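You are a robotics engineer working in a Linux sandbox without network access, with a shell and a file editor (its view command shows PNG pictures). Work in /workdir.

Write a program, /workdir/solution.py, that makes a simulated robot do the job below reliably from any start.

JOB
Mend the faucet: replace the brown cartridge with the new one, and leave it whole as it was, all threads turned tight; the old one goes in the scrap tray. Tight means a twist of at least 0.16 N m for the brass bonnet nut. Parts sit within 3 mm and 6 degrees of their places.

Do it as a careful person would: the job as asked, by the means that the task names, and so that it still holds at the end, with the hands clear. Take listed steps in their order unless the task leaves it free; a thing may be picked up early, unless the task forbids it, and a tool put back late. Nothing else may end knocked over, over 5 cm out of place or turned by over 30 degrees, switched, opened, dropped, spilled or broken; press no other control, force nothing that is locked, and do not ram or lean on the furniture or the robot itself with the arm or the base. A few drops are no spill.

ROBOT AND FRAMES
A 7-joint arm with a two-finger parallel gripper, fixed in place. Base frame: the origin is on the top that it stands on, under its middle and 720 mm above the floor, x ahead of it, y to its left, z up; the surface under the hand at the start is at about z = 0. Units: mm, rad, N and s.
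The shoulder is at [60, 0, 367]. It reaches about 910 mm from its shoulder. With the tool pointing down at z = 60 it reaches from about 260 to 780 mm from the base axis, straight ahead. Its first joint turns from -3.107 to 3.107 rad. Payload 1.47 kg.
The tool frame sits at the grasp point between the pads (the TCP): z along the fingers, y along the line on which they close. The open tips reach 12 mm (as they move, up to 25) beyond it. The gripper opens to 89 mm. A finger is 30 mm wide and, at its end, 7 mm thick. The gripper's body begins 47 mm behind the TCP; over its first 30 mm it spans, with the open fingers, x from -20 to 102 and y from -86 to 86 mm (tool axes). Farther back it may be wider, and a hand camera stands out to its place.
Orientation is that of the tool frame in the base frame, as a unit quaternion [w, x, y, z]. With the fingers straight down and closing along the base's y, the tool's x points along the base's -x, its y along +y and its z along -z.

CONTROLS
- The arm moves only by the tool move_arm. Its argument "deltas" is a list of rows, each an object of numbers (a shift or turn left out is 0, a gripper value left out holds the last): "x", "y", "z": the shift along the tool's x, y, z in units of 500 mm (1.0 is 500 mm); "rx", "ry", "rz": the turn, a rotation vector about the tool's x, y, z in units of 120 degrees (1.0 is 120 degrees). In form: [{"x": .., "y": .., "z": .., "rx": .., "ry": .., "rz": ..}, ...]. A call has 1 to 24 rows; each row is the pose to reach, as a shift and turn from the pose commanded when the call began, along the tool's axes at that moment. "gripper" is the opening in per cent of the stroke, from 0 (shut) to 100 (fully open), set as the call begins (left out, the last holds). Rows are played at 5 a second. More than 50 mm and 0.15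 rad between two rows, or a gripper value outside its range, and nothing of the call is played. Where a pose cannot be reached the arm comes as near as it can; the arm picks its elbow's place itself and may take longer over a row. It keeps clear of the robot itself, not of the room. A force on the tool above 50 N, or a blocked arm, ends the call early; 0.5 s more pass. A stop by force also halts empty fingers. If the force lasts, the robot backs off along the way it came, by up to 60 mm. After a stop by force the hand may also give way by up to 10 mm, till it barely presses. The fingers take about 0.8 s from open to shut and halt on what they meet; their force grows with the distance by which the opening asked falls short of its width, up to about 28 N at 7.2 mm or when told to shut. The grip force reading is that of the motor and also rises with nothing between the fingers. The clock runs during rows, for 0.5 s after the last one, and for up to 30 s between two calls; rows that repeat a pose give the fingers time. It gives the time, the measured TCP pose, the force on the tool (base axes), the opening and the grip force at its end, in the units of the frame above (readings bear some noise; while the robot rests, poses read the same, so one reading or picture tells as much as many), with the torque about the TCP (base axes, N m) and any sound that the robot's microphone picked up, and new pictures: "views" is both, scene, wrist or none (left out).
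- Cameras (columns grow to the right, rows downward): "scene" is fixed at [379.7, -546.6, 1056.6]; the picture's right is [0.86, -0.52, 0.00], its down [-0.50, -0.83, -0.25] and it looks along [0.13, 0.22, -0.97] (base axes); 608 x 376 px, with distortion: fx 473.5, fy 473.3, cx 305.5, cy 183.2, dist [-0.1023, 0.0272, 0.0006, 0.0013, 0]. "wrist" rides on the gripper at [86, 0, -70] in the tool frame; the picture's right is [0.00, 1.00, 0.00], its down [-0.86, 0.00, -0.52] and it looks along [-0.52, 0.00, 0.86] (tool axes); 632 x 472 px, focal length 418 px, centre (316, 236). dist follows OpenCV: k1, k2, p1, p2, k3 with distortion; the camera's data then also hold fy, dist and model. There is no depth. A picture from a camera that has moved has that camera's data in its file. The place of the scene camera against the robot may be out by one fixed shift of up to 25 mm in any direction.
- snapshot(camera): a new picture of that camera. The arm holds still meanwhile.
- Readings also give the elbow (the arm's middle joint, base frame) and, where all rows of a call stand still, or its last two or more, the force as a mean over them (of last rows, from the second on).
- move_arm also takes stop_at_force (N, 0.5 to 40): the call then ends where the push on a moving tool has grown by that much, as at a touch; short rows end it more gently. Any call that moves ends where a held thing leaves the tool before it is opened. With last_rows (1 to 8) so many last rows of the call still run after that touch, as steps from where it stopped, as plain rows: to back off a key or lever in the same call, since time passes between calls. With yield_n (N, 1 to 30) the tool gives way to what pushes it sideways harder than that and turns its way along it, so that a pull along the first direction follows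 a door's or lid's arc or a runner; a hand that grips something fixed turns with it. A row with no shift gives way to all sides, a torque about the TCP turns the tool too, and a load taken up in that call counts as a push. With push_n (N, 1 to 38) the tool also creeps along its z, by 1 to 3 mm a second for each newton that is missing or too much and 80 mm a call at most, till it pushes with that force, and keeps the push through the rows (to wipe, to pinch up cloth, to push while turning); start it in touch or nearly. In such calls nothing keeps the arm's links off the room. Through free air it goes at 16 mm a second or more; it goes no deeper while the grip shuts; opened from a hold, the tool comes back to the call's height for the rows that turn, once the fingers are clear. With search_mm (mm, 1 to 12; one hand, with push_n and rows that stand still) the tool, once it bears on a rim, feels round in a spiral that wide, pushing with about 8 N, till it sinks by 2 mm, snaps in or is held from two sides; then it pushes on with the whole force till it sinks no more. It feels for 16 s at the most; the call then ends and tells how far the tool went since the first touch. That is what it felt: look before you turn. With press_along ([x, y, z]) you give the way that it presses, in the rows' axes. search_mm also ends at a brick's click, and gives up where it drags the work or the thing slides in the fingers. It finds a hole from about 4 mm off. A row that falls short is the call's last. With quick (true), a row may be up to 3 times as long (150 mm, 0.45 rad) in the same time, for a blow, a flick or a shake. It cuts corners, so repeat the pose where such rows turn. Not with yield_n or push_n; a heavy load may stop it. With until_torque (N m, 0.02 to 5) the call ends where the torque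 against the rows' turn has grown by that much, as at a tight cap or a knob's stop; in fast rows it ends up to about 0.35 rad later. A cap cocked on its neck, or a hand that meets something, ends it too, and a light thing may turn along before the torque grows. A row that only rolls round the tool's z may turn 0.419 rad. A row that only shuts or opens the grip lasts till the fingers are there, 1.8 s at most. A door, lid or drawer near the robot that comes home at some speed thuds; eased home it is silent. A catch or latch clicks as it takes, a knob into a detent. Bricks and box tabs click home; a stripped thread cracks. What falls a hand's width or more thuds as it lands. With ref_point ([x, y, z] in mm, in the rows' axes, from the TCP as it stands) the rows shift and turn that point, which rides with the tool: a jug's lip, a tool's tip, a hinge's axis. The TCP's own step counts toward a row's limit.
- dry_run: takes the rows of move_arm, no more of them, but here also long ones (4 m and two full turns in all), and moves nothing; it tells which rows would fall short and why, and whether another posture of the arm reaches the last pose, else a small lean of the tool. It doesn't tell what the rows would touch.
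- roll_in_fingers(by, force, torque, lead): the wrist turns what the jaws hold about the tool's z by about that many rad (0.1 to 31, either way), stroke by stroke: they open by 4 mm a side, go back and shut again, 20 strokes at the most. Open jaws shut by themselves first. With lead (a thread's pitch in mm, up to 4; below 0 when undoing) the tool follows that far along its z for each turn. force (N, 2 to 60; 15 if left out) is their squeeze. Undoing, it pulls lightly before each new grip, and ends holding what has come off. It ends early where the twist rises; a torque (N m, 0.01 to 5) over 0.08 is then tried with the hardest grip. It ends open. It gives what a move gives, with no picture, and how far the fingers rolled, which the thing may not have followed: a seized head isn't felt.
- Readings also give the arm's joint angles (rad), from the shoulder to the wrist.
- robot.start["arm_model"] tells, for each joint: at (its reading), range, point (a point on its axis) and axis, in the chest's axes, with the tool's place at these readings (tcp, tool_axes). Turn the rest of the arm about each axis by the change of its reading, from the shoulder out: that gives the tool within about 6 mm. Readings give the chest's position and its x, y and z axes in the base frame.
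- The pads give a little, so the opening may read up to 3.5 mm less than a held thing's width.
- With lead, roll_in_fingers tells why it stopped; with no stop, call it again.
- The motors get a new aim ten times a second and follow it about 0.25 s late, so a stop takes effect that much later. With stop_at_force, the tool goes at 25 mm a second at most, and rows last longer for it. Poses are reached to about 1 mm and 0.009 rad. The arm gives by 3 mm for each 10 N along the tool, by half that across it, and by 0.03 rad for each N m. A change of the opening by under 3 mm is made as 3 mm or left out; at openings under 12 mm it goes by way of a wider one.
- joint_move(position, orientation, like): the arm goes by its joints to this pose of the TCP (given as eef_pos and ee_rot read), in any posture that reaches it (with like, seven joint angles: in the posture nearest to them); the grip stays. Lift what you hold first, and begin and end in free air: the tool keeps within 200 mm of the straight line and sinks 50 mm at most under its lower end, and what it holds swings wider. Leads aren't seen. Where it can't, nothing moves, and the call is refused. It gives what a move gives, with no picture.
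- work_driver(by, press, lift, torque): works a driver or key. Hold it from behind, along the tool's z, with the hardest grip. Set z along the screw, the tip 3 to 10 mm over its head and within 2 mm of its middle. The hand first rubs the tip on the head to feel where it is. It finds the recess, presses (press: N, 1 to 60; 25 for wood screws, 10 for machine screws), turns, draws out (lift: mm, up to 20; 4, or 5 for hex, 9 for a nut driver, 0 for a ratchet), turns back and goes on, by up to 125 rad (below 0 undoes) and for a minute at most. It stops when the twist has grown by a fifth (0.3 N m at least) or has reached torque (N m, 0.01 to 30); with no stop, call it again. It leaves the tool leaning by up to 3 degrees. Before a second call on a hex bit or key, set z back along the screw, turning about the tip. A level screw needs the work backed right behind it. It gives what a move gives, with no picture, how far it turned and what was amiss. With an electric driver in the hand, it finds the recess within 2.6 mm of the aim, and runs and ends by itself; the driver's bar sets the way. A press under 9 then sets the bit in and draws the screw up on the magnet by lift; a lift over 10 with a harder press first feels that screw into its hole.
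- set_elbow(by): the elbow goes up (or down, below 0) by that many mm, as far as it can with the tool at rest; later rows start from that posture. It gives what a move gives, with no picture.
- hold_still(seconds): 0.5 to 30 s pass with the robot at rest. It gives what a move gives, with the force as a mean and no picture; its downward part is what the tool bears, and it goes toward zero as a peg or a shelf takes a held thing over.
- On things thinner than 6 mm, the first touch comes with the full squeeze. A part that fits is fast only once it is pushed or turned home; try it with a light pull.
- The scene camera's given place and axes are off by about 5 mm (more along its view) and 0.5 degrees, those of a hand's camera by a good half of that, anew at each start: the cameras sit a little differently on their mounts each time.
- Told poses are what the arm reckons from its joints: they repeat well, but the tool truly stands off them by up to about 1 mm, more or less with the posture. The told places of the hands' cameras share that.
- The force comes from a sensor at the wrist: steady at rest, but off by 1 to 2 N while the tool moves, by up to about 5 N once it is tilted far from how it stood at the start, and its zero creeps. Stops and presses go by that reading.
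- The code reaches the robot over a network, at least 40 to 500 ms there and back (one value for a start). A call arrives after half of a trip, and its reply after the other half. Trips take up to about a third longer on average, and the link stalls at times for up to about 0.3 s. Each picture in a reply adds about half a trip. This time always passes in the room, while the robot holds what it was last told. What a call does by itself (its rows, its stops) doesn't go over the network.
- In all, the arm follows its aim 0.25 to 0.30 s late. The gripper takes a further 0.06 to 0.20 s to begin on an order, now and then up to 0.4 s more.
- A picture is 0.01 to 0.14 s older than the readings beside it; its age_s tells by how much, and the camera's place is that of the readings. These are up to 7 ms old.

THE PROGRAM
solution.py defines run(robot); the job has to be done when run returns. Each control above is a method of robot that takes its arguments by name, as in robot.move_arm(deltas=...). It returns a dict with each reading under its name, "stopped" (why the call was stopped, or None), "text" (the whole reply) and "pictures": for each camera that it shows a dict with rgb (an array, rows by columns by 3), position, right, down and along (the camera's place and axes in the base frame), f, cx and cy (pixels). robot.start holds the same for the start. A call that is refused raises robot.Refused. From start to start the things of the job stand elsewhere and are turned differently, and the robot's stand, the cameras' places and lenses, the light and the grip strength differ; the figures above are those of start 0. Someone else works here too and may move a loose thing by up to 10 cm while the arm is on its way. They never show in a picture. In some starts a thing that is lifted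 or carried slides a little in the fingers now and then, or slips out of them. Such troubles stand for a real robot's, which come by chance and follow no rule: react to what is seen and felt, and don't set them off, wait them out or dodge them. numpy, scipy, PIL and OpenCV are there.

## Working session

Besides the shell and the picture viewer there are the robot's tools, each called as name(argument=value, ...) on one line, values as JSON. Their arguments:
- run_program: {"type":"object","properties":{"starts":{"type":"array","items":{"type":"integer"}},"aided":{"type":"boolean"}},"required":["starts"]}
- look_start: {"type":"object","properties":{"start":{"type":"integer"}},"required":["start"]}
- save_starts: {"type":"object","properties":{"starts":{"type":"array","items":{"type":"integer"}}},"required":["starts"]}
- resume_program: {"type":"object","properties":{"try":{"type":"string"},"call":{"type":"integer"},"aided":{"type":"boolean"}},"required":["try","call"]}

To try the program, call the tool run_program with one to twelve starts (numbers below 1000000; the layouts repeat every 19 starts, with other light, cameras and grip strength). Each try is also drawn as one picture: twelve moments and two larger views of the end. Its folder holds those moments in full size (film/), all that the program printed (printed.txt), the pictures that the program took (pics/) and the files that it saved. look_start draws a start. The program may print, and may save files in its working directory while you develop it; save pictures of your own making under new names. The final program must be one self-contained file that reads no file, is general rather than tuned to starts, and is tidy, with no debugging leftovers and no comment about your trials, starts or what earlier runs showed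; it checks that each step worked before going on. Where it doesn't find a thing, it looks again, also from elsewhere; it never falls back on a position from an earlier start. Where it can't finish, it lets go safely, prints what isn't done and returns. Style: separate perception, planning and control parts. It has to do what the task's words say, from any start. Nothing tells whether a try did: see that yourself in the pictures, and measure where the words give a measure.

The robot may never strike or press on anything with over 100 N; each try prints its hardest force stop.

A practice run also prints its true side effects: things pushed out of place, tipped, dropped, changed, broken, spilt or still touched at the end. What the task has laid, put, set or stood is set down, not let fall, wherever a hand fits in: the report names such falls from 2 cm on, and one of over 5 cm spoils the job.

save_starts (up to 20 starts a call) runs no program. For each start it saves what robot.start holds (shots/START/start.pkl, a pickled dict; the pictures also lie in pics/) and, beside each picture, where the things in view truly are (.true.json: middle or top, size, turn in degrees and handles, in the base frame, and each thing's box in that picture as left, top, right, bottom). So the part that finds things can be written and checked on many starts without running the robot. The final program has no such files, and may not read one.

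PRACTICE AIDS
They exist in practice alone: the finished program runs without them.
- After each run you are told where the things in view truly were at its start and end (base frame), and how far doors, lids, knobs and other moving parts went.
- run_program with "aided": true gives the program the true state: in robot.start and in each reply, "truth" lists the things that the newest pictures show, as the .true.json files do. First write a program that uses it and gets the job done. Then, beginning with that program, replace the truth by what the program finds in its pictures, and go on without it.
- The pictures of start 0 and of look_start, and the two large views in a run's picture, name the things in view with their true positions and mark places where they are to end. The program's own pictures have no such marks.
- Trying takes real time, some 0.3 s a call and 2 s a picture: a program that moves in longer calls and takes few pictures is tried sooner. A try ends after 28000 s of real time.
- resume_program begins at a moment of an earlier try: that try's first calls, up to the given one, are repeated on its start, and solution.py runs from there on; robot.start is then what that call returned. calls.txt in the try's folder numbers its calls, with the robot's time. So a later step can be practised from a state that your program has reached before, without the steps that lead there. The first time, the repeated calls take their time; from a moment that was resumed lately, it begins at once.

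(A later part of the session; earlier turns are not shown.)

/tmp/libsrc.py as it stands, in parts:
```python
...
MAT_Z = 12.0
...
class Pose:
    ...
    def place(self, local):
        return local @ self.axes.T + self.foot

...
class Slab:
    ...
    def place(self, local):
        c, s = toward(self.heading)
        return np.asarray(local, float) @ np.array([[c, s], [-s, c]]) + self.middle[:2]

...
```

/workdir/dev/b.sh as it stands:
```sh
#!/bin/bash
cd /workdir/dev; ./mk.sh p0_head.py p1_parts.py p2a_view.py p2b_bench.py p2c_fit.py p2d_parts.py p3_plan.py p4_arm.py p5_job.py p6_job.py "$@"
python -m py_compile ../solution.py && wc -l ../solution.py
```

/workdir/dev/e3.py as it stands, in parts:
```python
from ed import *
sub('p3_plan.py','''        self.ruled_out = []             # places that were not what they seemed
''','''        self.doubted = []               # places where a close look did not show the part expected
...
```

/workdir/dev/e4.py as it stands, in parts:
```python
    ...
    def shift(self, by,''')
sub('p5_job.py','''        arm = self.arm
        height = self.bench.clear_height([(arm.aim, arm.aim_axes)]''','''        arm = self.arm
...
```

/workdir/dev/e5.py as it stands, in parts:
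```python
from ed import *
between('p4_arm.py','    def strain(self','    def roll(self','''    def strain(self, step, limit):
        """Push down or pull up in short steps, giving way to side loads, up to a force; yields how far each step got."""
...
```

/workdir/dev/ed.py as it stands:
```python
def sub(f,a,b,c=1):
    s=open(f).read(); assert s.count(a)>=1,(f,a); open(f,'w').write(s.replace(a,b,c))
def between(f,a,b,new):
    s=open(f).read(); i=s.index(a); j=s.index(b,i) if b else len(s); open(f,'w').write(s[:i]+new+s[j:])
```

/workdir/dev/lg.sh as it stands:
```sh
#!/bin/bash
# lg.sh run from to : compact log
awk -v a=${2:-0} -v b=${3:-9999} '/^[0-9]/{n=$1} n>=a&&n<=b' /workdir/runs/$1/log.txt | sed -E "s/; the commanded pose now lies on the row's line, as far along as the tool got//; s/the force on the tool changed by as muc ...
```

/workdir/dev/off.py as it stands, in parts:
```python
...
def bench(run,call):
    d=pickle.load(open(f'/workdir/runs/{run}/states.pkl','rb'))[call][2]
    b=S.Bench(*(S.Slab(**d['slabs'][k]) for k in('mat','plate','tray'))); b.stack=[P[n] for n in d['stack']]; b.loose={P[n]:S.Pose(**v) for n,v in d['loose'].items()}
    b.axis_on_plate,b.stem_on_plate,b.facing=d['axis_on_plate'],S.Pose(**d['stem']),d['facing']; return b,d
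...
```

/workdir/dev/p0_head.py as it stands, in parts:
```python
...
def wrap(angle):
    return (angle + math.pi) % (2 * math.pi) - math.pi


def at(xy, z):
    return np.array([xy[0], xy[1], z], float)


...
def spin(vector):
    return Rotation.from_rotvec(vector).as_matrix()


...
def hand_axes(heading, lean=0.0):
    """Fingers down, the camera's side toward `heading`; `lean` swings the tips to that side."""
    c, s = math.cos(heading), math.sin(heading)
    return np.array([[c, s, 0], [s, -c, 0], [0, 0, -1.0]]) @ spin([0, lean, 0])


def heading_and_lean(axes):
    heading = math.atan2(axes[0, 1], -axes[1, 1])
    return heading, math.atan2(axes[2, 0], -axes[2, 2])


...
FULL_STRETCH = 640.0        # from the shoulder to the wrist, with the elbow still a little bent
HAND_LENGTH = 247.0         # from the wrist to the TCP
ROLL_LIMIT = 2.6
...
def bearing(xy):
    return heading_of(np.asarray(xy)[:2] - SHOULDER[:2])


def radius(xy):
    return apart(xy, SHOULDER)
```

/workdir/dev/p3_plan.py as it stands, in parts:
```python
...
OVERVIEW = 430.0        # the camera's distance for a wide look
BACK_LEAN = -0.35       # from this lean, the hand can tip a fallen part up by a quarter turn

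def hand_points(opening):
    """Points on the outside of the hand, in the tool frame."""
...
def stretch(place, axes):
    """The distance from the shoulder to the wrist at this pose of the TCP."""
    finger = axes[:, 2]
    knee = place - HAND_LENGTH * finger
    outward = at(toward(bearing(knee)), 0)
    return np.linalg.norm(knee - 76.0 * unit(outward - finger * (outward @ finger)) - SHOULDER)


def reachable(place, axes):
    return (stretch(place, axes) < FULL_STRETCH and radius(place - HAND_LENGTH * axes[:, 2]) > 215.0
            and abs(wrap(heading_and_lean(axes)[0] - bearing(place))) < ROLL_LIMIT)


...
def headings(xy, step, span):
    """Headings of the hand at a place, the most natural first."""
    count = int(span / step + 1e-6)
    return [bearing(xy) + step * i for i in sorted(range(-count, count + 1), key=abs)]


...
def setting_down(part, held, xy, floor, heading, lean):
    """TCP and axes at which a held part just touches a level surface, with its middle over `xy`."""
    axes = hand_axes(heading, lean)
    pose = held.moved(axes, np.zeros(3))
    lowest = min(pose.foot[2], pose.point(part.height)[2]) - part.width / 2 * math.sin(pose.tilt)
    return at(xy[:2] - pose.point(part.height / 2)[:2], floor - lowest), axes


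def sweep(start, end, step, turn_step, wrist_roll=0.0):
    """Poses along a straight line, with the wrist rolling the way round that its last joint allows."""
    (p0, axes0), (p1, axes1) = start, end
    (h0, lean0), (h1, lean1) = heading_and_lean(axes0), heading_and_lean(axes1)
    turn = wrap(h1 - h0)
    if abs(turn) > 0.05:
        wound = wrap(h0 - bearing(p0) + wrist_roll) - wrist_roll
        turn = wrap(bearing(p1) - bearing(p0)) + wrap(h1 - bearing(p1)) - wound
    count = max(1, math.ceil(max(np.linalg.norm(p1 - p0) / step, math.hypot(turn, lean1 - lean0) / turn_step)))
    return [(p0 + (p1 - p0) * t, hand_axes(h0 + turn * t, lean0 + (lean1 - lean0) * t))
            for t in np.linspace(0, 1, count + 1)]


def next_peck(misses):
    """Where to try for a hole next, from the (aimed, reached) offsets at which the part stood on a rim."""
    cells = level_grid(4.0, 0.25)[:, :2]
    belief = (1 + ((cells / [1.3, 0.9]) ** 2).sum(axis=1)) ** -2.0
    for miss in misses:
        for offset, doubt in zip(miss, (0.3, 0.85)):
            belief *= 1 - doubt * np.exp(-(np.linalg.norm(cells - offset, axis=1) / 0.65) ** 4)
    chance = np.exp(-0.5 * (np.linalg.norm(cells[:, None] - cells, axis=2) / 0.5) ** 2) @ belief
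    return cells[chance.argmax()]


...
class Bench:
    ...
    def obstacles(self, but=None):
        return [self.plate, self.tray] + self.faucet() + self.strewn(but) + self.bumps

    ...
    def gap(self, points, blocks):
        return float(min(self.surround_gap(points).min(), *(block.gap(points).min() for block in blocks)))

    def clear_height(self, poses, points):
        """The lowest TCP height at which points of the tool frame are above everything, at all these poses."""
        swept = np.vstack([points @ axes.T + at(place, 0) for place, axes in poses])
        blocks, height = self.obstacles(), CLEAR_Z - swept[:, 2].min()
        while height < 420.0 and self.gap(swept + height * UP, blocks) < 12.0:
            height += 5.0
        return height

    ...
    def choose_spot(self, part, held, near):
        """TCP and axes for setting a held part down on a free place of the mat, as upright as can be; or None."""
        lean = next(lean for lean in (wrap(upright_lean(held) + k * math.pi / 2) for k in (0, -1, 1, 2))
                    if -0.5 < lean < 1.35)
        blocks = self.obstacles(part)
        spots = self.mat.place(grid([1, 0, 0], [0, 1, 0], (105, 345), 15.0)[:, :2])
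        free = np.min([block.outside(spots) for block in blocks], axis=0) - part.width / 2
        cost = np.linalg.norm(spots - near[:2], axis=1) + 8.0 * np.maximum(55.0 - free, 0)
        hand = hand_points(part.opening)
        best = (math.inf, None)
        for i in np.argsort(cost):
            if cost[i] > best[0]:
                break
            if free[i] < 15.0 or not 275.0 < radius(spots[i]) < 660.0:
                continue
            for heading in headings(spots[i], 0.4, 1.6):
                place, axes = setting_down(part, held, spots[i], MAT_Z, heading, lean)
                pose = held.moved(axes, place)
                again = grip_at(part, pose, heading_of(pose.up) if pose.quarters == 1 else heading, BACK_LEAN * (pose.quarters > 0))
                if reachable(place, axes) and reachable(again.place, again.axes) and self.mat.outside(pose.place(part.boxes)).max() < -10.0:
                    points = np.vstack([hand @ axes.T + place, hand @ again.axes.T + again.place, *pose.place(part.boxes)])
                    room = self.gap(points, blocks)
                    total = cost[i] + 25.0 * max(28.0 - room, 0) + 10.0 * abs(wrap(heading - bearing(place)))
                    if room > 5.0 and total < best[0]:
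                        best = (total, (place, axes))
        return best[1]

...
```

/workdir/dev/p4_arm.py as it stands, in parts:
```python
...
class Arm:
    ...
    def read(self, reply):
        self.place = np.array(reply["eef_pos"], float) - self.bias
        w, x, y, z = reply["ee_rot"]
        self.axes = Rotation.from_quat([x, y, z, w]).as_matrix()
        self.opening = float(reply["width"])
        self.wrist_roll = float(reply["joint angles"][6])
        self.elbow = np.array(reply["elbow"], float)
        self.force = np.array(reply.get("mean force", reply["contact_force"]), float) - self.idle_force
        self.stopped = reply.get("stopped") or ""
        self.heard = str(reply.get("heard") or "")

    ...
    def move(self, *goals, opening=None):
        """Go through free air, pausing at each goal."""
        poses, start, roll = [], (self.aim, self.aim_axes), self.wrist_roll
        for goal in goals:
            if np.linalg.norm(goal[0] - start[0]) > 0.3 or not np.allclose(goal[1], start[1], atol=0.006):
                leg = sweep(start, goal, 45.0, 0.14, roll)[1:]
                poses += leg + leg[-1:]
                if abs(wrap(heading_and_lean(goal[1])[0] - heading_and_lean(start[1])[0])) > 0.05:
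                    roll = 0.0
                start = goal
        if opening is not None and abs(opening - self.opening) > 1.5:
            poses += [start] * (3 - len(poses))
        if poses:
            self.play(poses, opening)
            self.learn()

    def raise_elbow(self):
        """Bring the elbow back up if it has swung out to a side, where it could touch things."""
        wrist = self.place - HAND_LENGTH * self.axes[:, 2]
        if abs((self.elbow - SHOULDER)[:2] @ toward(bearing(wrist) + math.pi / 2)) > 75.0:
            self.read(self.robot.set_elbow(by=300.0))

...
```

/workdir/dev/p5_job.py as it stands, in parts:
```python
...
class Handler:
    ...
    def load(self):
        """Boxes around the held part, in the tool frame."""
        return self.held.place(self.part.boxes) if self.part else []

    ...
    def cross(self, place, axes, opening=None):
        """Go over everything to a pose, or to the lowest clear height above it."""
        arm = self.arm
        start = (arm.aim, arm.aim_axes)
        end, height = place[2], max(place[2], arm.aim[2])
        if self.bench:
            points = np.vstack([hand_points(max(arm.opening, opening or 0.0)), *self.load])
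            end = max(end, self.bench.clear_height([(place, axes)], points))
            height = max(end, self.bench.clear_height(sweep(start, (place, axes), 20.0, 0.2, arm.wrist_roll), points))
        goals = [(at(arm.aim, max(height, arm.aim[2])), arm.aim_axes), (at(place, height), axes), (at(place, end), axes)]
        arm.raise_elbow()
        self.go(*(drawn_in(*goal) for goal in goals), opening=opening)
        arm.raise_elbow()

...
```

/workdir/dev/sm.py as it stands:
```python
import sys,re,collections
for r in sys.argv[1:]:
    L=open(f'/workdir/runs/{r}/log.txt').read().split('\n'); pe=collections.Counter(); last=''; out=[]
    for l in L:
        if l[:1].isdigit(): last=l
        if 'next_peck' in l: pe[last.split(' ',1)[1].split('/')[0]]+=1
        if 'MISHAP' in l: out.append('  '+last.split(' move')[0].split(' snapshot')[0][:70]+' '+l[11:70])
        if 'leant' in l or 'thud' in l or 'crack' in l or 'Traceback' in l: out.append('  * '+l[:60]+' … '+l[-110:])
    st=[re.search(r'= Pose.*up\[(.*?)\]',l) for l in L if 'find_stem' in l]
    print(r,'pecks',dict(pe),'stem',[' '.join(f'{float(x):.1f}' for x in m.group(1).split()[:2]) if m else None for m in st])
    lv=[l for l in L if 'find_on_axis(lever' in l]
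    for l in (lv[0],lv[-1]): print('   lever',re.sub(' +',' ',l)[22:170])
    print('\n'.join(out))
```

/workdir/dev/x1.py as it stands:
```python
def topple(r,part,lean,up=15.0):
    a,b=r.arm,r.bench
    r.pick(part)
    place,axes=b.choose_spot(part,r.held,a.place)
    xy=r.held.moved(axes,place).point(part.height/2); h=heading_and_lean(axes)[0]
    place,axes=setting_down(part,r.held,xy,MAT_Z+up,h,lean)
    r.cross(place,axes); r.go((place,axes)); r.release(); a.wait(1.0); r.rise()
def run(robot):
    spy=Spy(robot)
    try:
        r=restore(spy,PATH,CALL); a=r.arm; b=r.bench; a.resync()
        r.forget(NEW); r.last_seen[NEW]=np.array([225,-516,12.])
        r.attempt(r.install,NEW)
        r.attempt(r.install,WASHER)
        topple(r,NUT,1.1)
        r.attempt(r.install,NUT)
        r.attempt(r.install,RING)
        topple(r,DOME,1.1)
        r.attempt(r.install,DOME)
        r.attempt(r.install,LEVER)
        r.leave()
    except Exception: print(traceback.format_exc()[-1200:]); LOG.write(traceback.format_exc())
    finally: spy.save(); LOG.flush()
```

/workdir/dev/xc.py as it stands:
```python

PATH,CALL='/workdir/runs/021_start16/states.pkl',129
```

run_program(starts=[0], aided=true)

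```text
start 0: the program ran to its end; ended at 20 s after 235 calls; force stops 0; side effects: none; picture: runs/023_start0/film.png
truly, at the start (base frame, mm): faucet body middle [355.0, -315.0, 62.0], turned 0.0 degrees; new cartridge middle [752.0, -188.0, 52.0], turned 130.0 degrees; chrome faucet lever middle [355.0, -318.0, 169.0], turned 0.0 degrees; chrome dome cover middle [355.0, -288.0, 127.0], turned 0.0 degrees; scrap tray top [598.0, -380.0, 16.0], turned -83.0 degrees
truly, at the end (base frame, mm): faucet body middle [355.0, -315.0, 62.0], turned 0.0 degrees; new cartridge middle [752.0, -188.0, 52.0], turned 130.0 degrees; chrome faucet lever middle [355.0, -318.0, 169.0], turned 0.0 degrees; chrome dome cover middle [355.0, -288.0, 127.0], turned 0.0 degrees; scrap tray top [598.0, -380.0, 16.0], turned -83.0 degrees
}
lean 0.97 columns rel heading [-2.4 -2.  -1.6 -1.2 -0.8 -0.4 -0.   0.4  0.8  1.2  1.6  2.   2.4]
{'stopped': None, 'text': 'every row is in reach', 'every row is in reach': '', 'truth': [{'name': 'faucet body', 'centre': [355.0, -315.0, 62.0], 'size': [150.0, 185.0, 99.0], 'yaw': 0.0, 'tilt': 0, 'foot_top_z': [12.0, 111.0]}, {'name': 'new cartridge', 'centre': [752.0, -188.0, 52.0], 'size': [25.0, 25.0, 79.0], 'yaw': 130.0, 'tilt': 0, 'foot_top_z': [12.0, 91.0]}, {'name': 'chrome faucet lever', 'centre': [355.0, -318.0, 169.0], 'size': [32.0, 91.0, 23.0], 'yaw': 0.0, 'tilt': 5, 'foot_top_z': [154.0, 185.0]}, {'name': 'chrome dome cover', 'centre': [355.0, -288.0, 127.0], 'size': [50.0, 50.0, 56.0], 'yaw': 0.0, 'tilt': 0, 'foot_top_z': [99.0, 156.0]}, {'name': 'scrap tray', 'top': [598.0, -380.0, 16.0], 'size': [120.0, 90.0], 'yaw': -83.0}]}
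{'stopped': None, 'text': 'every row is in reach', 'every row is in reach': '', 'truth': [{'name': 'faucet body', 'centre': [355.0, -315.0, 62.0], 'size': [150.0, 185.0, 99.0], 'yaw': 0.0, 'tilt': 0, 'foot_top_z': [12.0, 111.0]}, {'name': 'new cartridge', 'centre': [752.0, -188.0, 52.0], 'size': [25.0, 25.0, 79.0], 'yaw': 130.0, 'tilt': 0, 'foot_top_z': [12.0, 91.0]}, {'name': 'chrome faucet lever', 'centre': [355.0, -318.0, 169.0], 'size': [32.0, 91.0, 23.0], 'yaw': 0.0, 'tilt': 5, 'foot_top_z': [154.0, 185.0]}, {'name': 'chrome dome cover', 'centre': [355.0, -288.0, 127.0], 'size': [50.0, 50.0, 56.0], 'yaw': 0.0, 'tilt': 0, 'foot_top_z': [99.0, 156.0]}, {'name': 'scrap tray', 'top': [598.0, -380.0, 16.0], 'size': [120.0, 90.0], 'yaw': -83.0}]}
280  .+ .+ .+ .+ .- B- B- B- .- .+ .+ .+ .+
330  .+ .+ .+ .+ .+ .- x- .- .+ .+ .+ .+ .+
380  .+ .+ .+ .+ .+ .- B- .- .+ .+ .+ .+ .+
430  .+ .+ .+ .+ .+ .+ .+ .+ .+ .+ .+ .+ .+
480  .+ .+ .+ .+ .+ .+ .+ .+ .+ .+ .+ .+ .+
530  x- .+ .+ .+ .+ .+ .+ .+ .+ .+ .+ .+ x-
580  x- .- .+ .+ .+ .+ .+ .+ .+ .+ .+ .- x-
630  x- x- .+ .+ .+ .+ .+ .+ .+ .+ .+ x- x-
680  x- x- x- .+ .+ .+ .+ .+ .+ .+ x- x- x-
lean -0.6 columns rel heading [-2.4 -2.  -1.6 -1.2 -0.8 -0.4 -0.   0.4  0.8  1.2  1.6  2.   2.4]
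280  .- .+ .+ .+ .+ .+ .+ .+ .+ .+ .+ .+ .-
330  .+ .+ .+ .+ .+ .+ .+ .+ .+ .+ .+ .+ .+
380  .+ .+ .+ .+ .+ .+ .+ .+ .+ .+ .+ .+ .+
430  .+ .+ .+ .+ .+ .+ .+ .+ .+ .+ .+ .+ .+
480  .+ .+ .+ .+ .+ .+ .+ .+ .+ .+ .+ .+ .+
530  .+ .+ .+ .+ .+ .+ .+ .+ .+ .+ .+ .+ .+
580  .+ .+ .+ .+ .+ .- x- .- .+ .+ .+ .+ .+
630  .+ .+ .+ .+ x- x- x- x- x- .+ .+ .+ .+
680  .+ .+ .+ x- x- x- x- x- x- x- .+ .+ .+
```

```bash
cd /workdir/dev && python - <<'E'
from ed import *
sub('p3_plan.py',"BACK_LEAN = -0.35       #","BACK_LEAN = -0.6        #")
sub('p3_plan.py',"""def reachable(place, axes):
    return (stretch(place, axes) < FULL_STRETCH and radius(place - HAND_LENGTH * axes[:, 2]) > 215.0
            and abs(wrap(heading_and_lean(axes)[0] - bearing(place))) < ROLL_LIMIT)
""","""def cramped(place, axes):
    \"\"\"Whether the wrist would come too near the robot's own body.\"\"\"
    return radius(place - HAND_LENGTH * axes[:, 2]) < 215.0


def reachable(place, axes):
    return (stretch(place, axes) < FULL_STRETCH and not cramped(place, axes)
            and abs(wrap(heading_and_lean(axes)[0] - bearing(place))) < ROLL_LIMIT)
""")
sub('p3_plan.py',"""def next_peck(misses):""","""def legs(start, goals, step, turn_step, wrist_roll):
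    \"\"\"The poses on the way to each of several goals in turn.\"\"\"
    for goal in goals:
        if np.linalg.norm(goal[0] - start[0]) > 0.3 or not np.allclose(goal[1], start[1], atol=0.006):
            yield sweep(start, goal, step, turn_step, wrist_roll)[1:]
            if abs(wrap(heading_and_lean(goal[1])[0] - heading_and_lean(start[1])[0])) > 0.05:
                wrist_roll = 0.0
            start = goal


def route(start, end, wrist_roll):
    \"\"\"Goals that lead from one pose to another: straight, or with the hand upright where a lean would cramp the arm.\"\"\"
    if not any(cramped(*pose) for pose in sweep(start, end, 20.0, 0.2, wrist_roll)):
        return [end]
    return [(place, hand_axes(heading_and_lean(axes)[0])) for place, axes in (start, end)] + [end]


def next_peck(misses):""")
between('p4_arm.py',"        poses, start, roll = [], (self.aim, self.aim_axes), self.wrist_roll","        if poses:",
"""        start = (self.aim, self.aim_axes)
        poses = [pose for leg in legs(start, goals, 45.0, 0.14, self.wrist_roll) for pose in leg + leg[-1:]]
        if opening is not None and abs(opening - self.opening) > 1.5:
            poses += (poses or [start])[-1:] * (3 - len(poses))
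""")
between('p5_job.py',"        end, height = place[2], max(place[2], arm.aim[2])","        arm.raise_elbow()",
"""        way = route(start, (place, axes), arm.wrist_roll)
        end, height = place[2], max(place[2], arm.aim[2])
        if self.bench:
            points = np.vstack([hand_points(max(arm.opening, opening or 0.0)), *self.load])
            passed = [start, *itertools.chain(*legs(start, way, 20.0, 0.2, arm.wrist_roll))]
            end = max(end, self.bench.clear_height([(place, axes)], points))
            height = max(end, self.bench.clear_height(passed, points))
        goals = [(at(arm.aim, max(height, arm.aim[2])), arm.aim_axes), *((at(xy, height), turn) for xy, turn in way), (at(place, end), axes)]
""")
sub('p3_plan.py',"if -0.5 < lean < 1.35)","if -0.65 < lean < 1.1)")
E
sed -n '/def cross/,/def rise/p' p5_job.py; sed -n '/def move/,/def raise/p' p4_arm.py; python t31.py
```

```text
    def cross(self, place, axes, opening=None):
        """Go over everything to a pose, or to the lowest clear height above it."""
        arm = self.arm
        start = (arm.aim, arm.aim_axes)
        way = route(start, (place, axes), arm.wrist_roll)
        end, height = place[2], max(place[2], arm.aim[2])
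        if self.bench:
            points = np.vstack([hand_points(max(arm.opening, opening or 0.0)), *self.load])
            passed = [start, *itertools.chain(*legs(start, way, 20.0, 0.2, arm.wrist_roll))]
            end = max(end, self.bench.clear_height([(place, axes)], points))
            height = max(end, self.bench.clear_height(passed, points))
        goals = [(at(arm.aim, max(height, arm.aim[2])), arm.aim_axes), *((at(xy, height), turn) for xy, turn in way), (at(place, end), axes)]
        arm.raise_elbow()
        self.go(*(drawn_in(*goal) for goal in goals), opening=opening)
        arm.raise_elbow()

    def rise(self):
    def move(self, *goals, opening=None):
        """Go through free air, pausing at each goal."""
        start = (self.aim, self.aim_axes)
        poses = [pose for leg in legs(start, goals, 45.0, 0.14, self.wrist_roll) for pose in leg + leg[-1:]]
        if opening is not None and abs(opening - self.opening) > 1.5:
            poses += (poses or [start])[-1:] * (3 - len(poses))
        if poses:
            self.play(poses, opening)
            self.learn()

    def raise_elbow(self):
019_start10 new1:10ok new1:0ok new1:0ok new1:10ok new1:0ok dom1:10ok bon1:10ok dom2:10ok bon2:10ok 0.3s
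019_start11 new1:10ok new1:10ok new1:10ok new1:(room-4)10ok new1:10ok dom1:0ok bon1:10ok dom2:10ok bon2:210ok 1.8s
019_start12 new1:(room-3)10ok new1:(room-8)10ok new1:(room-0)10ok new1:0ok new1:(room2)10ok dom1:10ok bon1:0ok dom2:10ok bon2:10ok 0.3s
019_start9 new1:10ok new1:(room-1)10ok new1:10ok new1:10ok new1:(room-1)10ok dom1:G! bon1:10ok dom2:10ok bon2:210ok 0.5s
021_start13 new1:10ok new1:(room-3)10ok new1:10ok new1:10ok new1:10ok dom1:10ok bon1:0ok dom2:10ok bon2:10ok 0.1s
021_start14 new1:0ok new1:10ok new1:(room-3)10ok new1:10ok new1:10ok dom1:(room-6)10ok bon1:10ok dom2:10ok bon2:10ok 0.1s
021_start15 new1:0ok new1:0ok new1:10ok new1:10ok new1:0ok dom1:10ok bon1:0ok dom2:210ok bon2:210ok 0.6s
021_start16 new1:0ok new1:0ok new1:10ok new1:0ok new1:10ok dom1:0ok bon1:0ok dom2:10ok bon2:10ok 0.2s
Counter({('new1', True): 40, ('bon1', True): 8, ('dom2', True): 8, ('bon2', True): 8, ('dom1', True): 7, ('dom1', False): 1})
```

```bash
cd /workdir/dev && sed -i 's/topple(r,NUT,1.1)/topple(r,NUT,1.0)/; s/topple(r,DOME,1.1)/topple(r,DOME,1.0)/' x1.py && python - <<'E'
from ed import *
sub('x1.py',"""    place,axes=setting_down(part,r.held,xy,MAT_Z+up,h,lean)
""","""    opts=[setting_down(part,r.held,xy,MAT_Z+up,h,lean) for h in headings(xy,0.2,1.8)]
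    place,axes=max((o for o in opts if reachable(*o)),key=lambda o:b.gap(hand_points(part.opening)@o[1].T+o[0],b.obstacles(part)))
""")
E
./b.sh w.py xc.py x1.py
```

```text
1902 ../solution.py
```

resume_program(try="021_start16", call=187, aided=true)

```text
start 16: the program ran to its end; ended at 473 s after 33 calls; force stops 0; side effects: none; picture: runs/024_start16/film.png
truly, at the start (base frame, mm): faucet body middle [-5.0, -503.0, 62.0], turned -61.0 degrees; new cartridge middle [410.0, -648.0, 52.0], turned 14.0 degrees; chrome faucet lever middle [-6.0, -504.0, 169.0], turned -61.0 degrees; chrome dome cover middle [20.0, -490.0, 127.0], turned -61.0 degrees; scrap tray top [219.0, -641.0, 16.0], turned -15.0 degrees; leaflet middle [320.0, -345.0, 133.0], turned -45.0 degrees; white guest towel middle [505.0, -39.0, 176.0], its own corners [[419.0, 31.0, 60.0], [574.0, -122.0, 59.0], [592.0, -107.0, 88.0], [436.0, 45.0, 88.0]], 11% lying open
truly, at the end (base frame, mm): faucet body middle [-5.0, -503.0, 62.0], turned -61.0 degrees; new cartridge middle [-56.0, -265.0, 52.0], turned -101.0 degrees; white thrust washer middle [61.0, -631.0, 15.0], turned 0.0 degrees; red limit ring middle [-71.0, -373.0, 16.0], turned -19.0 degrees; chrome faucet lever middle [-161.0, -485.0, 24.0], turned 31.0 degrees; brass bonnet nut middle [21.0, -316.0, 31.0], turned 177.0 degrees; chrome dome cover middle [156.0, -435.0, 40.0], turned 35.0 degrees; brown cartridge middle [218.0, -640.0, 56.0], turned 14.0 degrees; scrap tray top [219.0, -641.0, 16.0], turned -15.0 degrees; faucet parts board middle [98.0, -528.0, 6.0], turned -42.0 degrees; leaflet middle [320.0, -345.0, 133.0], turned -45.0 degrees
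new cartridge: stopped in row 14: the held thing left the tool; the commanded pose is now the measured one
^^^^^^
  File "solution.py", line 1477, in recover
    self.locate(part)
    ~~~~~~~~~~~^^^^^^
  File "solution.py", line 1356, in locate
    for count, view in enumerate(self.overviews(places)):
                       ~~~~~~~~~^^^^^^^^^^^^^^^^^^^^^^^^
  File "solution.py", line 1305, in overviews
    self.cross(*pose)
    ~~~~~~~~~~^^^^^^^
  File "solution.py", line 1290, in cross
    self.go(*(drawn_in(*goal) for goal in goals), opening=opening)
    ~~~~~~~^^^^^^^^^^^^^^^^^^^^^^^^^^^^^^^^^^^^^^^^^^^^^^^^^^^^^^^
  File "solution.py", line 1274, in go
    self.arm.move(*goals, opening=opening)
    ~~~~~~~~~~~~~^^^^^^^^^^^^^^^^^^^^^^^^^
  File "solution.py", line 1192, in move
    self.play(poses, opening)
    ~~~~~~~~~^^^^^^^^^^^^^^^^
  File "solution.py", line 1172, in play
    reply = self.robot.move_arm(deltas=[self.row(*pose) for pose in batch], **options)
  File "solution.py", line 1821, in f
    o=getattr(s.r,name)(**k); s.n+=1
           ~~~~~~~~~~~~^^
Refused: row 1 steps farther than a row can; nothing moved
```

```bash
cd /workdir/dev && ./lg.sh 024_start16 9 40 240 | head -70
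```

```text
9 new cartridge/install.pick.rise move6 t424.2 p[237.5, -523.1, 132.7] F[0.5, 0.2, 0.1] w24.3 Z[-0.1, -0.3] M[-0.02, 0.08, -0.01] E580 
 > choose_spot = ([-45.17 -277.26 40.04], [-0.78 0. ]) [0.4s]
10 new cartridge/install.lay_aside.park.cross.go move10 t427.2 p[-44.6, -275.8, 133] F[1, 0.3, 0.1] w24.3 Z[-0.1, -0.2] M[-0.03, 0.16, -0.01] E664 
11 new cartridge/install.lay_aside.park snapshot shot 4
 truth body [-5, -503, 62] y-61.0 | new [-55, -266, 118] y45.0 t90 | washer [61, -631, 15] y0.0 | ring [-71, -373, 16] y-19.0 | lever [-161, -485, 24] y31.0 t180 | nut [21, -316, 31] y177.0 | cover [156, -435, 40] y35.0 | brown [218, -640, 
 > follow_in_hand(new cartridge, Pose([-28.19 -293.21 117.89] h123.3 up[-40.48 40.55 0.29])) = (Pose([-28.19 -293.21 117.89] h123.3 up[-40.48 40.55 0.29]), 0.76) [0.2s]
 > choose_spot = ([-45.17 -277.26 40.04], [-0.78 0. ]) [0.0s]
12 new cartridge/install.lay_aside.park.set_down move18 sf3.0 t431.8 p[-44.9, -276.6, 48] F[0.8, 0, 0.2] w24.3 Z[-0.3, 0.1] M[0, 0.12, 0] E633 
13 new cartridge/install.lay_aside.park.set_down move7 sf3.0 t433.8 p[-44.6, -276.9, 39.5] F[0.4, 0.4, 0.1] w24.3 Z[-0.3, 0.1] M[-0.06, 0.08, 0] E627 ["stopped in row 6: touch"]
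14 new cartridge/install.lay_aside.park.set_down.release move3 {'gripper': 45.05} t435.4 p[-44.5, -276.6, 39.4] F[0.6, 0.6, 0.3] w40.1 Z[-0.3, 0.1] M[-0.08, 0.09, -0.01] E627 
15 new cartridge/install.lay_aside.park.set_down.rise move6 t437.2 p[-44.2, -275.9, 128.7] F[0.9, 0.6, 0.6] w40.1 Z[0.1, -0] M[-0.07, 0.13, 0] E663 
16 new cartridge/install.lay_aside.park.set_down snapshot shot 5
 truth body [-5, -503, 62] y-61.0 | new [-55, -266, 24] y45.0 t90 | washer [61, -631, 15] y0.0 | ring [-71, -373, 16] y-19.0 | lever [-161, -485, 24] y31.0 t180 | nut [21, -316, 31] y177.0 | cover [156, -435, 40] y35.0 | brown [218, -640, 5
 > find_resting(new cartridge, Pose([-28.07 -294.4 24.44] h-139.7 up[-40.47 40.57 0. ])) = Pose([-27.66 -293.38 24.44] h-139.6 up[-40.58 40.46 0. ]) [0.2s]
 > choose_grip = Grip([-50.56 -270.54 42.79] [2.36 -0.6 ] False) [0.0s]
17 new cartridge/install.pick.cross.go move24 {'gripper': 45.05} t443.1 p[-50, -269.4, 132.3] F[0.8, 0.5, 0.4] w40.1 Z[-24.6, 19] M[-0.03, 0.13, -0.07] E662 
18 new cartridge/install.pick.cross.go move2 t444.1 p[-49.8, -270.1, 132.5] F[0.7, 0.8, 0.8] w40.1 Z[-23, 22.9] M[-0.03, 0.14, -0.09] E663 
19 new cartridge/install.pick snapshot shot 6
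 truth body [-5, -503, 62] y-61.0 | new [-55, -266, 24] y45.0 t90 | washer [61, -631, 15] y0.0 | ring [-71, -373, 16] y-19.0 | lever [-161, -485, 24] y31.0 t180 | nut [21, -316, 31] y177.0 | cover [156, -435, 40] y35.0 | brown [218, -640, 5
 > find_resting(new cartridge, Pose([-27.66 -293.38 24.44] h-139.6 up[-40.58 40.46 0. ])) = Pose([-27.69 -294.14 24.44] h-139.6 up[-40.59 40.45 0. ]) [0.2s]
20 new cartridge/install.pick.close_on.go move2 t445.6 p[-49.9, -270.2, 132.5] F[0.8, 0.6, 0.8] w40.1 Z[-23, 22.9] M[-0.02, 0.15, -0.08] E663 
21 new cartridge/install.pick.close_on move19 sf5.0 t450.0 p[-50, -270.5, 42.5] F[0.4, 0.8, 0.8] w40.1 Z[-23, 22.9] M[-0.04, 0.1, -0.07] E620 
22 new cartridge/install.pick.close_on move1 {'gripper': 0.0} t451.4 p[-50, -270.4, 42.4] F[0.6, 0.8, 0.7] w24.3 Z[-23, 22.9] M[-0.03, 0.12, -0.08] E620 
23 new cartridge/install.pick.close_on snapshot shot 7
 truth body [-5, -503, 62] y-61.0 | new [-54, -266, 24] y45.0 t90 | washer [61, -631, 15] y0.0 | ring [-71, -373, 16] y-19.0 | lever [-161, -485, 24] y31.0 t180 | nut [21, -316, 31] y177.0 | cover [156, -435, 40] y35.0 | brown [218, -640, 5
 > centre_in_hand(new cartridge, Pose([-27.5 -294.07 24.52] h-148.6 up[-40.57 40.46 0.01])) = (Pose([-27.01 -294.5 24.52] h-148.6 up[-40.57 40.46 0.01]), 0.73) [0.1s]
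24 new cartridge/install.pick.rise move6 t453.6 p[-49.8, -270, 135.4] F[0.5, 0.6, 0.3] w24.3 Z[-23, 22.9] M[-0.02, 0.11, -0.07] E663 
 > choose_spot = ([-69.23 -253.17 45.19], [-0.78 0.97]) [0.0s]
25 new cartridge/install.lay_aside.park.cross.go move24 t459.1 p[-62.5, -257.8, 149.1] F[1.1, 0.6, 0.3] w24.3 Z[0, 0.2] M[-0.08, 0.17, 0] E663 
26 new cartridge/install.lay_aside.park.cross.go move18 t463.3 p[-68.5, -252.1, 137.2] F[0.6, 0.7, 0.1] w24.3 Z[-33.4, 33.3] M[-0.01, 0.1, -0.1] E647 
27 new cartridge/install.lay_aside.park snapshot shot 8
 truth body [-5, -503, 62] y-61.0 | new [-56, -265, 143] y-101.0 | washer [61, -631, 15] y0.0 | ring [-71, -373, 16] y-19.0 | lever [-161, -485, 24] y31.0 t180 | nut [21, -316, 31] y177.0 | cover [156, -435, 40] y35.0 | brown [218, -640, 56
 > follow_in_hand(new cartridge, Pose([-55.95 -265.7 104.51] h-44.9 up[0.1 -0.27 57.3 ])) = (Pose([-55.95 -265.7 104.51] h-44.9 up[0.1 -0.27 57.3 ]), 0.75) [0.2s]
 > choose_spot = ([-69.23 -253.17 45.19], [-0.78 0.97]) [0.0s]
28 new cartridge/install.lay_aside.park.set_down move18 sf3.0 t467.1 p[-68.9, -253.1, 78.7] F[0.5, 0.7, 2.2] w16.0 Z[-33.5, 33.3] M[0.02, 0.13, -0.11] E614 ['stopped in row 14: the held thing left the tool; the commanded pose is now the mea
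!!! MISHAP ('stopped in row 14: the held thing left the tool; the commanded pose is now the measured one',)
29 new cartridge/recover move6 t469.0 p[-68.8, -253, 78.7] F[0.1, 0.3, 1.5] w16.0 Z[-33.5, 33.3] M[-0.01, 0.15, -0.12] E614 
30 new cartridge/recover move3 {'gripper': 45.05} t470.6 p[-68.8, -253, 78.6] F[0.8, 0.7, 0.8] w39.5 Z[-33.5, 33.3] M[0.02, 0.14, -0.11] E614 
31 new cartridge/recover.rise move2 t471.7 p[-68.1, -253.1, 78.9] F[0.8, 0.8, 0.7] w39.5 Z[-33.9, 33.1] M[0, 0.13, -0.13] E613 
32 new cartridge/recover.rise move4 t473.1 p[-68.4, -252.7, 138.2] F[0.2, 0.4, 0.6] w39.5 Z[-33.6, 33.2] M[0.02, 0.07, -0.05] E648 
Traceback (most recent call last):
 File "solution.py", line 1892, in run
 r.attempt(r.install,NEW)
 ~~~~~~~~~^^^^^^^^^^^^^^^
 File "solution.py", line 1862, in attempt
 return _attempt(self,step,part)
 File "solution.py", line 1759, in attempt
 self.recover(part)
 ~~~~~~~~~~~~^^^^^^
 File "solution.py", line 1477, in recover
 self.locate(part)
 ~~~~~~~~~~~^^^^^^
 File "solution.py", line 1356, in locate
 for count, view in enumerate(self.overviews(places)):
 ~~~~~~~~~^^^^^^^^^^^^^^^^^^^^^^^^
 File "solution.py", line 1305, in overviews
 self.cross(*pose)
 ~~~~~~~~~~^^^^^^^
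 File "solution.py", line 1290, in cross
 self.go(*(drawn_in(*goal) for goal in goals), opening=opening)
 ~~~~~~~^^^^^^^^^^^^^^^^^^^^^^^^^^^^^^^^^^^^^^^^^^^^^^^^^^^^^^^
 File "solution.py", line 1274, in go
 self.arm.move(*goals, opening=opening)
 ~~~~~~~~~~~~~^^^^^^^^^^^^^^^^^^^^^^^^^
 File "solution.py", line 1192, in move
 self.play(poses, opening)
 ~~~~~~~~~^^^^^^^^^^^^^^^^
 File "solution.py", line 1172, in play
 reply = self.robot.move_arm(deltas=[self.row(*pose) for pose in batch], **options)
 File "solution.py", line 1821, in f
```

```bash
cd /workdir/dev && grep -E "^(1[5-9]|2[0-9]|3[0-3]) " ../runs/024_start16/log.txt | grep -o -E "^[0-9]+|q7 [-0-9.]+|Z\[[^]]*\]" | tr '\n' ' '; python - <<'E'
import pickle
S=pickle.load(open('/workdir/shots/0/start.pkl','rb'))
print({k:v for k,v in S.items() if 'arm_model' in k})
print(S['text'][-1500:])
E
```

```text
15 q7 -1.262 Z[0.1, -0.0] 16 17 q7 0.614 Z[-24.6, 19.0] 18 q7 0.611 Z[-23.0, 22.9] 19 20 q7 0.611 Z[-23.0, 22.9] 21 q7 0.161 Z[-23.0, 22.9] 22 q7 0.159 Z[-23.0, 22.9] 23 24 q7 0.623 Z[-23.0, 22.9] 25 q7 -0.407 Z[0.0, 0.2] 26 q7 -2.887 Z[-33.4, 33.3] 27 28 q7 -3.056 Z[-33.5, 33.3] 29 q7 -3.056 Z[-33.5, 33.3] 30 q7 -3.056 Z[-33.5, 33.3] 31 q7 -2.658 Z[-33.9, 33.1] 32 q7 -2.471 Z[-33.6, 33.2] {'arm_model': {'at': [-1.57656, -0.05917, 0.02618, 1.80467, 0.00105, 1.39609, 1.59052], 'range': [[-3.05433, 3.05433], [-2.02458, 2.05949], [-3.05433, 3.05433], [-0.05236, 3.15905], [-3.05433, 3.05433], [-1.65806, 3.10669], [-3.05433, 3.05433]], 'point': [[60.0, 0.0, 0.0], [60.0, 0.0, 0.0], [60.1, 17.3, 292.5], [61.2, -35.1, 295.6], [68.3, -385.7, 312.4], [68.3, -385.7, 312.4], [69.8, -461.7, 215.4]], 'axis': [[0.0, 0.0, 1.0], [1.0, -0.0058, 0.0], [0.0003, 0.0592, 0.9982], [0.9998, 0.0204, -0.0015], [0.0198, -0.9846, -0.1738],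 [0.9998, 0.0202, -0.0006], [-0.0006, 0.0, -1.0]], 'slides': [False, False, False, False, False, False, False], 'tcp': [69.7, -461.7, 65.6], 'tool_axes': [[-1.0, -0.0004, 0.0006], [-0.0004, 1.0, 0.0], [-0.0006, 0.0, -1.0]]}}
time: 0.0
eef_pos: [69.8, -461.6, 432.7]
ee_rot: [0.0, 0.0, 1.0, 0.0]
contact_force: [-0.1, 0.0, -0.2]
moment: [0.01, -0.02, 0.0]
width: 88.8
grasp_force: 0.1
joint angles: [-1.576, -0.059, 0.026, 1.805, 0.002, 1.396, 1.59]
elbow: [61.0, -35.0, 663.1]
chest position: [0.1, 0.1, 367.0]
chest axes: [[1.0, 0.0, 0.0], [0.0, 1.0, 0.0], [0.0, 0.0, 1.0]]
```

```bash
cd /workdir/dev && python - <<'E'
from ed import *
sub('p4_arm.py','''        self.wrist_roll = float(reply["joint angles"][6])
''','''        upright = self.axes[2, 2] < -0.98           # only then does the last joint tell how far the hand is wound
        self.wrist_roll = float(reply["joint angles"][6]) if upright else 0.0
''')
sub('p3_plan.py','''    count = max(1, math.ceil(max(np.linalg.norm(p1 - p0) / step, math.hypot(turn, lean1 - lean0) / turn_step)))
    return [(p0 + (p1 - p0) * t, hand_axes(h0 + turn * t, lean0 + (lean1 - lean0) * t))
            for t in np.linspace(0, 1, count + 1)]
''','''    askew0, askew1 = (Rotation.from_matrix(hand_axes(*heading_and_lean(axes)).T @ axes).as_rotvec() for axes in (axes0, axes1))
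    angle = math.hypot(turn, lean1 - lean0) + np.linalg.norm(askew1 - askew0)
    count = max(1, math.ceil(max(np.linalg.norm(p1 - p0) / step, angle / turn_step)))
    return [(p0 + (p1 - p0) * t, hand_axes(h0 + turn * t, lean0 + (lean1 - lean0) * t) @ spin(askew0 + (askew1 - askew0) * t))
            for t in np.linspace(0, 1, count + 1)]
''')
E
./b.sh w.py xc.py x1.py
```

```text
1905 ../solution.py
```

resume_program(try="021_start16", call=187, aided=true)

```text
start 16: the program ran to its end; ended at 874 s after 210 calls; force stops 0; side effects: none; picture: runs/025_start16/film.png
truly, at the start (base frame, mm): faucet body middle [-5.0, -503.0, 62.0], turned -61.0 degrees; new cartridge middle [410.0, -648.0, 52.0], turned 14.0 degrees; chrome faucet lever middle [-6.0, -504.0, 169.0], turned -61.0 degrees; chrome dome cover middle [20.0, -490.0, 127.0], turned -61.0 degrees; scrap tray top [219.0, -641.0, 16.0], turned -15.0 degrees; leaflet middle [320.0, -345.0, 133.0], turned -45.0 degrees; white guest towel middle [505.0, -39.0, 176.0], its own corners [[419.0, 31.0, 60.0], [574.0, -122.0, 59.0], [592.0, -107.0, 88.0], [436.0, 45.0, 88.0]], 11% lying open
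truly, at the end (base frame, mm): faucet body middle [-5.0, -504.0, 62.0], turned -61.0 degrees; new cartridge middle [19.0, -491.0, 135.0], turned -138.0 degrees; red limit ring middle [19.0, -491.0, 144.0], turned -61.0 degrees; chrome faucet lever middle [-161.0, -485.0, 24.0], turned 31.0 degrees; brass bonnet nut middle [19.0, -490.0, 122.0], turned 43.0 degrees; chrome dome cover middle [143.0, -422.0, 37.0], turned 47.0 degrees; brown cartridge middle [218.0, -640.0, 56.0], turned 14.0 degrees; scrap tray top [219.0, -641.0, 16.0], turned -15.0 degrees; leaflet middle [320.0, -345.0, 133.0], turned -45.0 degrees; faucet parts board middle [98.0, -528.0, 6.0], turned -42.0 degrees; scrap tray middle [219.0, -641.0, 25.0], turned -15.0 degrees
bonnet nut: it did not stay as it was put
dome: the arm fell short
dome: the arm fell short
dome: the arm fell short
dome: the arm fell short
dome: the arm fell short
dome: the arm fell short
dome: the arm fell short
dome: the arm fell short
Traceback (most recent call last):
  File "solution.py", line 1901, in run
    r.attempt(r.install,DOME)
    ~~~~~~~~~^^^^^^^^^^^^^^^^
  File "solution.py", line 1865, in attempt
    return _attempt(self,step,part)
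  File "solution.py", line 1766, in attempt
    raise Mishap("no try worked")
<run_path>.Mishap: no try worked
```

```bash
cd /workdir/dev && python sm.py 025_start16 2>&1 | cut -c1-200; grep -n -B1 "MISHAP" ../runs/025_start16/log.txt | cut -c1-40 | head -8; awk '/^[0-9]/{n=$1} n>=24&&n<=40' ../runs/025_start16/log.txt | grep -E "^[0-9]|truth" | cut -c1-170 | grep -v snapshot | sed -E 's/ +/ /g' | head -30
```

```text
025_start16 pecks {} stem ['-0.1 -0.5', '-0.6 -0.6', '-0.6 -0.8', '-0.6 -0.6']
Traceback (most recent call last):
  File "/workdir/dev/sm.py", line 12, in <module>
    for l in (lv[0],lv[-1]): print('   lever',re.sub(' +',' ',l)[22:170])
              ~~^^^
IndexError: list index out of range
182-     > find_resting(bonnet nut, Pose
183:!!! MISHAP ('it did not stay as it w
--
288-179 dome/install.pick.cross.go move2
289:!!! MISHAP ('the arm fell short',)
--
295-184 dome/install.pick.cross.go move1
296:!!! MISHAP ('the arm fell short',)
 truth body [-5.0, -503.0, 62.0] y-61.0 t0 | new [-54.0, -267.0, 24.0] y45.0 t90 | washer [61.0, -631.0, 15.0] y0.0 t0 | ring [-71.0, -373.0, 16.0] y-19.0 t0 | lever 
25 new cartridge/install.pick.rise move6 t455.4 p[-49.5, -271.5, 135.4] F[0.6, 0.4, 0.2] w24.3 q7 0.628 Z[-23.0, 22.9] M[-0.02, 0.12, -0.06] E663 
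26 new cartridge/install.lay_aside.park.cross.go move24 t460.8 p[-62.6, -258.5, 150.2] F[0.7, 0.7, 0.2] w24.3 q7 -0.356 Z[0.1, -0.1] M[-0.1, 0.1, -0.01] E664 
27 new cartridge/install.lay_aside.park.cross.go move18 t465.1 p[-68.5, -252.1, 137.5] F[0.8, 0.8, 0.6] w24.3 q7 -2.902 Z[-33.6, 33.3] M[0.02, 0.16, -0.14] E645 
 truth body [-5.0, -503.0, 62.0] y-61.0 t0 | new [-56.0, -265.0, 144.0] y-100.0 t0 | washer [61.0, -631.0, 15.0] y0.0 t0 | ring [-71.0, -373.0, 16.0] y-19.0 t0 | leve
29 new cartridge/install.lay_aside.park.set_down move18 {'stop_at_force': 3.0} t469.7 p[-69.7, -252.9, 53.2] F[0.8, 0.6, 0.3] w24.3 q7 -3.054 Z[-33.6, 33.3] M[0.02, 0.13,
30 new cartridge/install.lay_aside.park.set_down move7 {'stop_at_force': 3.0} t471.5 p[-68.6, -252.5, 45.3] F[0.4, 0.7, 1.2] w24.3 q7 -3.056 Z[-33.5, 33.4] M[-0.04, 0.1, 
31 new cartridge/install.lay_aside.park.set_down.release move3 {'gripper': 45.05} t473.1 p[-68.6, -252.4, 45.3] F[0.6, 0.7, 0.4] w40.5 q7 -3.058 Z[-33.5, 33.4] M[-0.02, 0
32 new cartridge/install.lay_aside.park.set_down.rise move5 t474.8 p[-68.3, -252.3, 130.7] F[0.5, 0.8, 0.1] w40.5 q7 -2.871 Z[-33.5, 33.4] M[-0.05, 0.06, -0.1] E645 
 truth body [-5.0, -503.0, 62.0] y-61.0 t0 | new [-56.0, -265.0, 52.0] y-100.0 t0 | washer [61.0, -631.0, 15.0] y0.0 t0 | ring [-71.0, -373.0, 16.0] y-19.0 t0 | lever
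34 new cartridge/install.pick.cross.go move22 {'gripper': 45.05} t480.1 p[-55.6, -266.0, 128.7] F[0.7, 0.3, 0.4] w40.5 q7 -0.248 Z[0.1, -0.1] M[-0.04, 0.1, 0.0] E661 
 truth body [-5.0, -503.0, 62.0] y-61.0 t0 | new [-56.0, -265.0, 52.0] y-100.0 t0 | washer [61.0, -631.0, 15.0] y0.0 t0 | ring [-71.0, -373.0, 16.0] y-19.0 t0 | lever
36 new cartridge/install.pick.close_on.go move2 t481.5 p[-55.3, -264.2, 128.9] F[0.5, 0.3, 0.3] w40.5 q7 -0.25 Z[0.1, -0.1] M[-0.05, 0.08, 0.0] E661 
37 new cartridge/install.pick.close_on move12 {'stop_at_force': 5.0} t484.5 p[-56.1, -263.9, 73.6] F[1.0, 0.1, 0.5] w40.5 q7 0.311 Z[0.1, -0.2] M[-0.02, 0.14, 0.0] E649 
38 new cartridge/install.pick.close_on move1 {'gripper': 0.0} t486.0 p[-56.1, -263.8, 73.6] F[0.9, 0.1, 0.5] w15.6 q7 0.311 Z[0.2, -0.0] M[-0.03, 0.15, 0.0] E649 
 truth body [-5.0, -503.0, 62.0] y-61.0 t0 | new [-56.0, -265.0, 52.0] y-100.0 t1 | washer [61.0, -631.0, 15.0] y0.0 t0 | ring [-71.0, -373.0, 16.0] y-19.0 t0 | lever
40 new cartridge/install.pick.rise move6 t488.1 p[-55.2, -264.3, 166.8] F[0.8, 0.0, 0.2] w15.6 q7 -0.227 Z[0.0, 0.2] M[0.0, 0.11, -0.01] E658 
```

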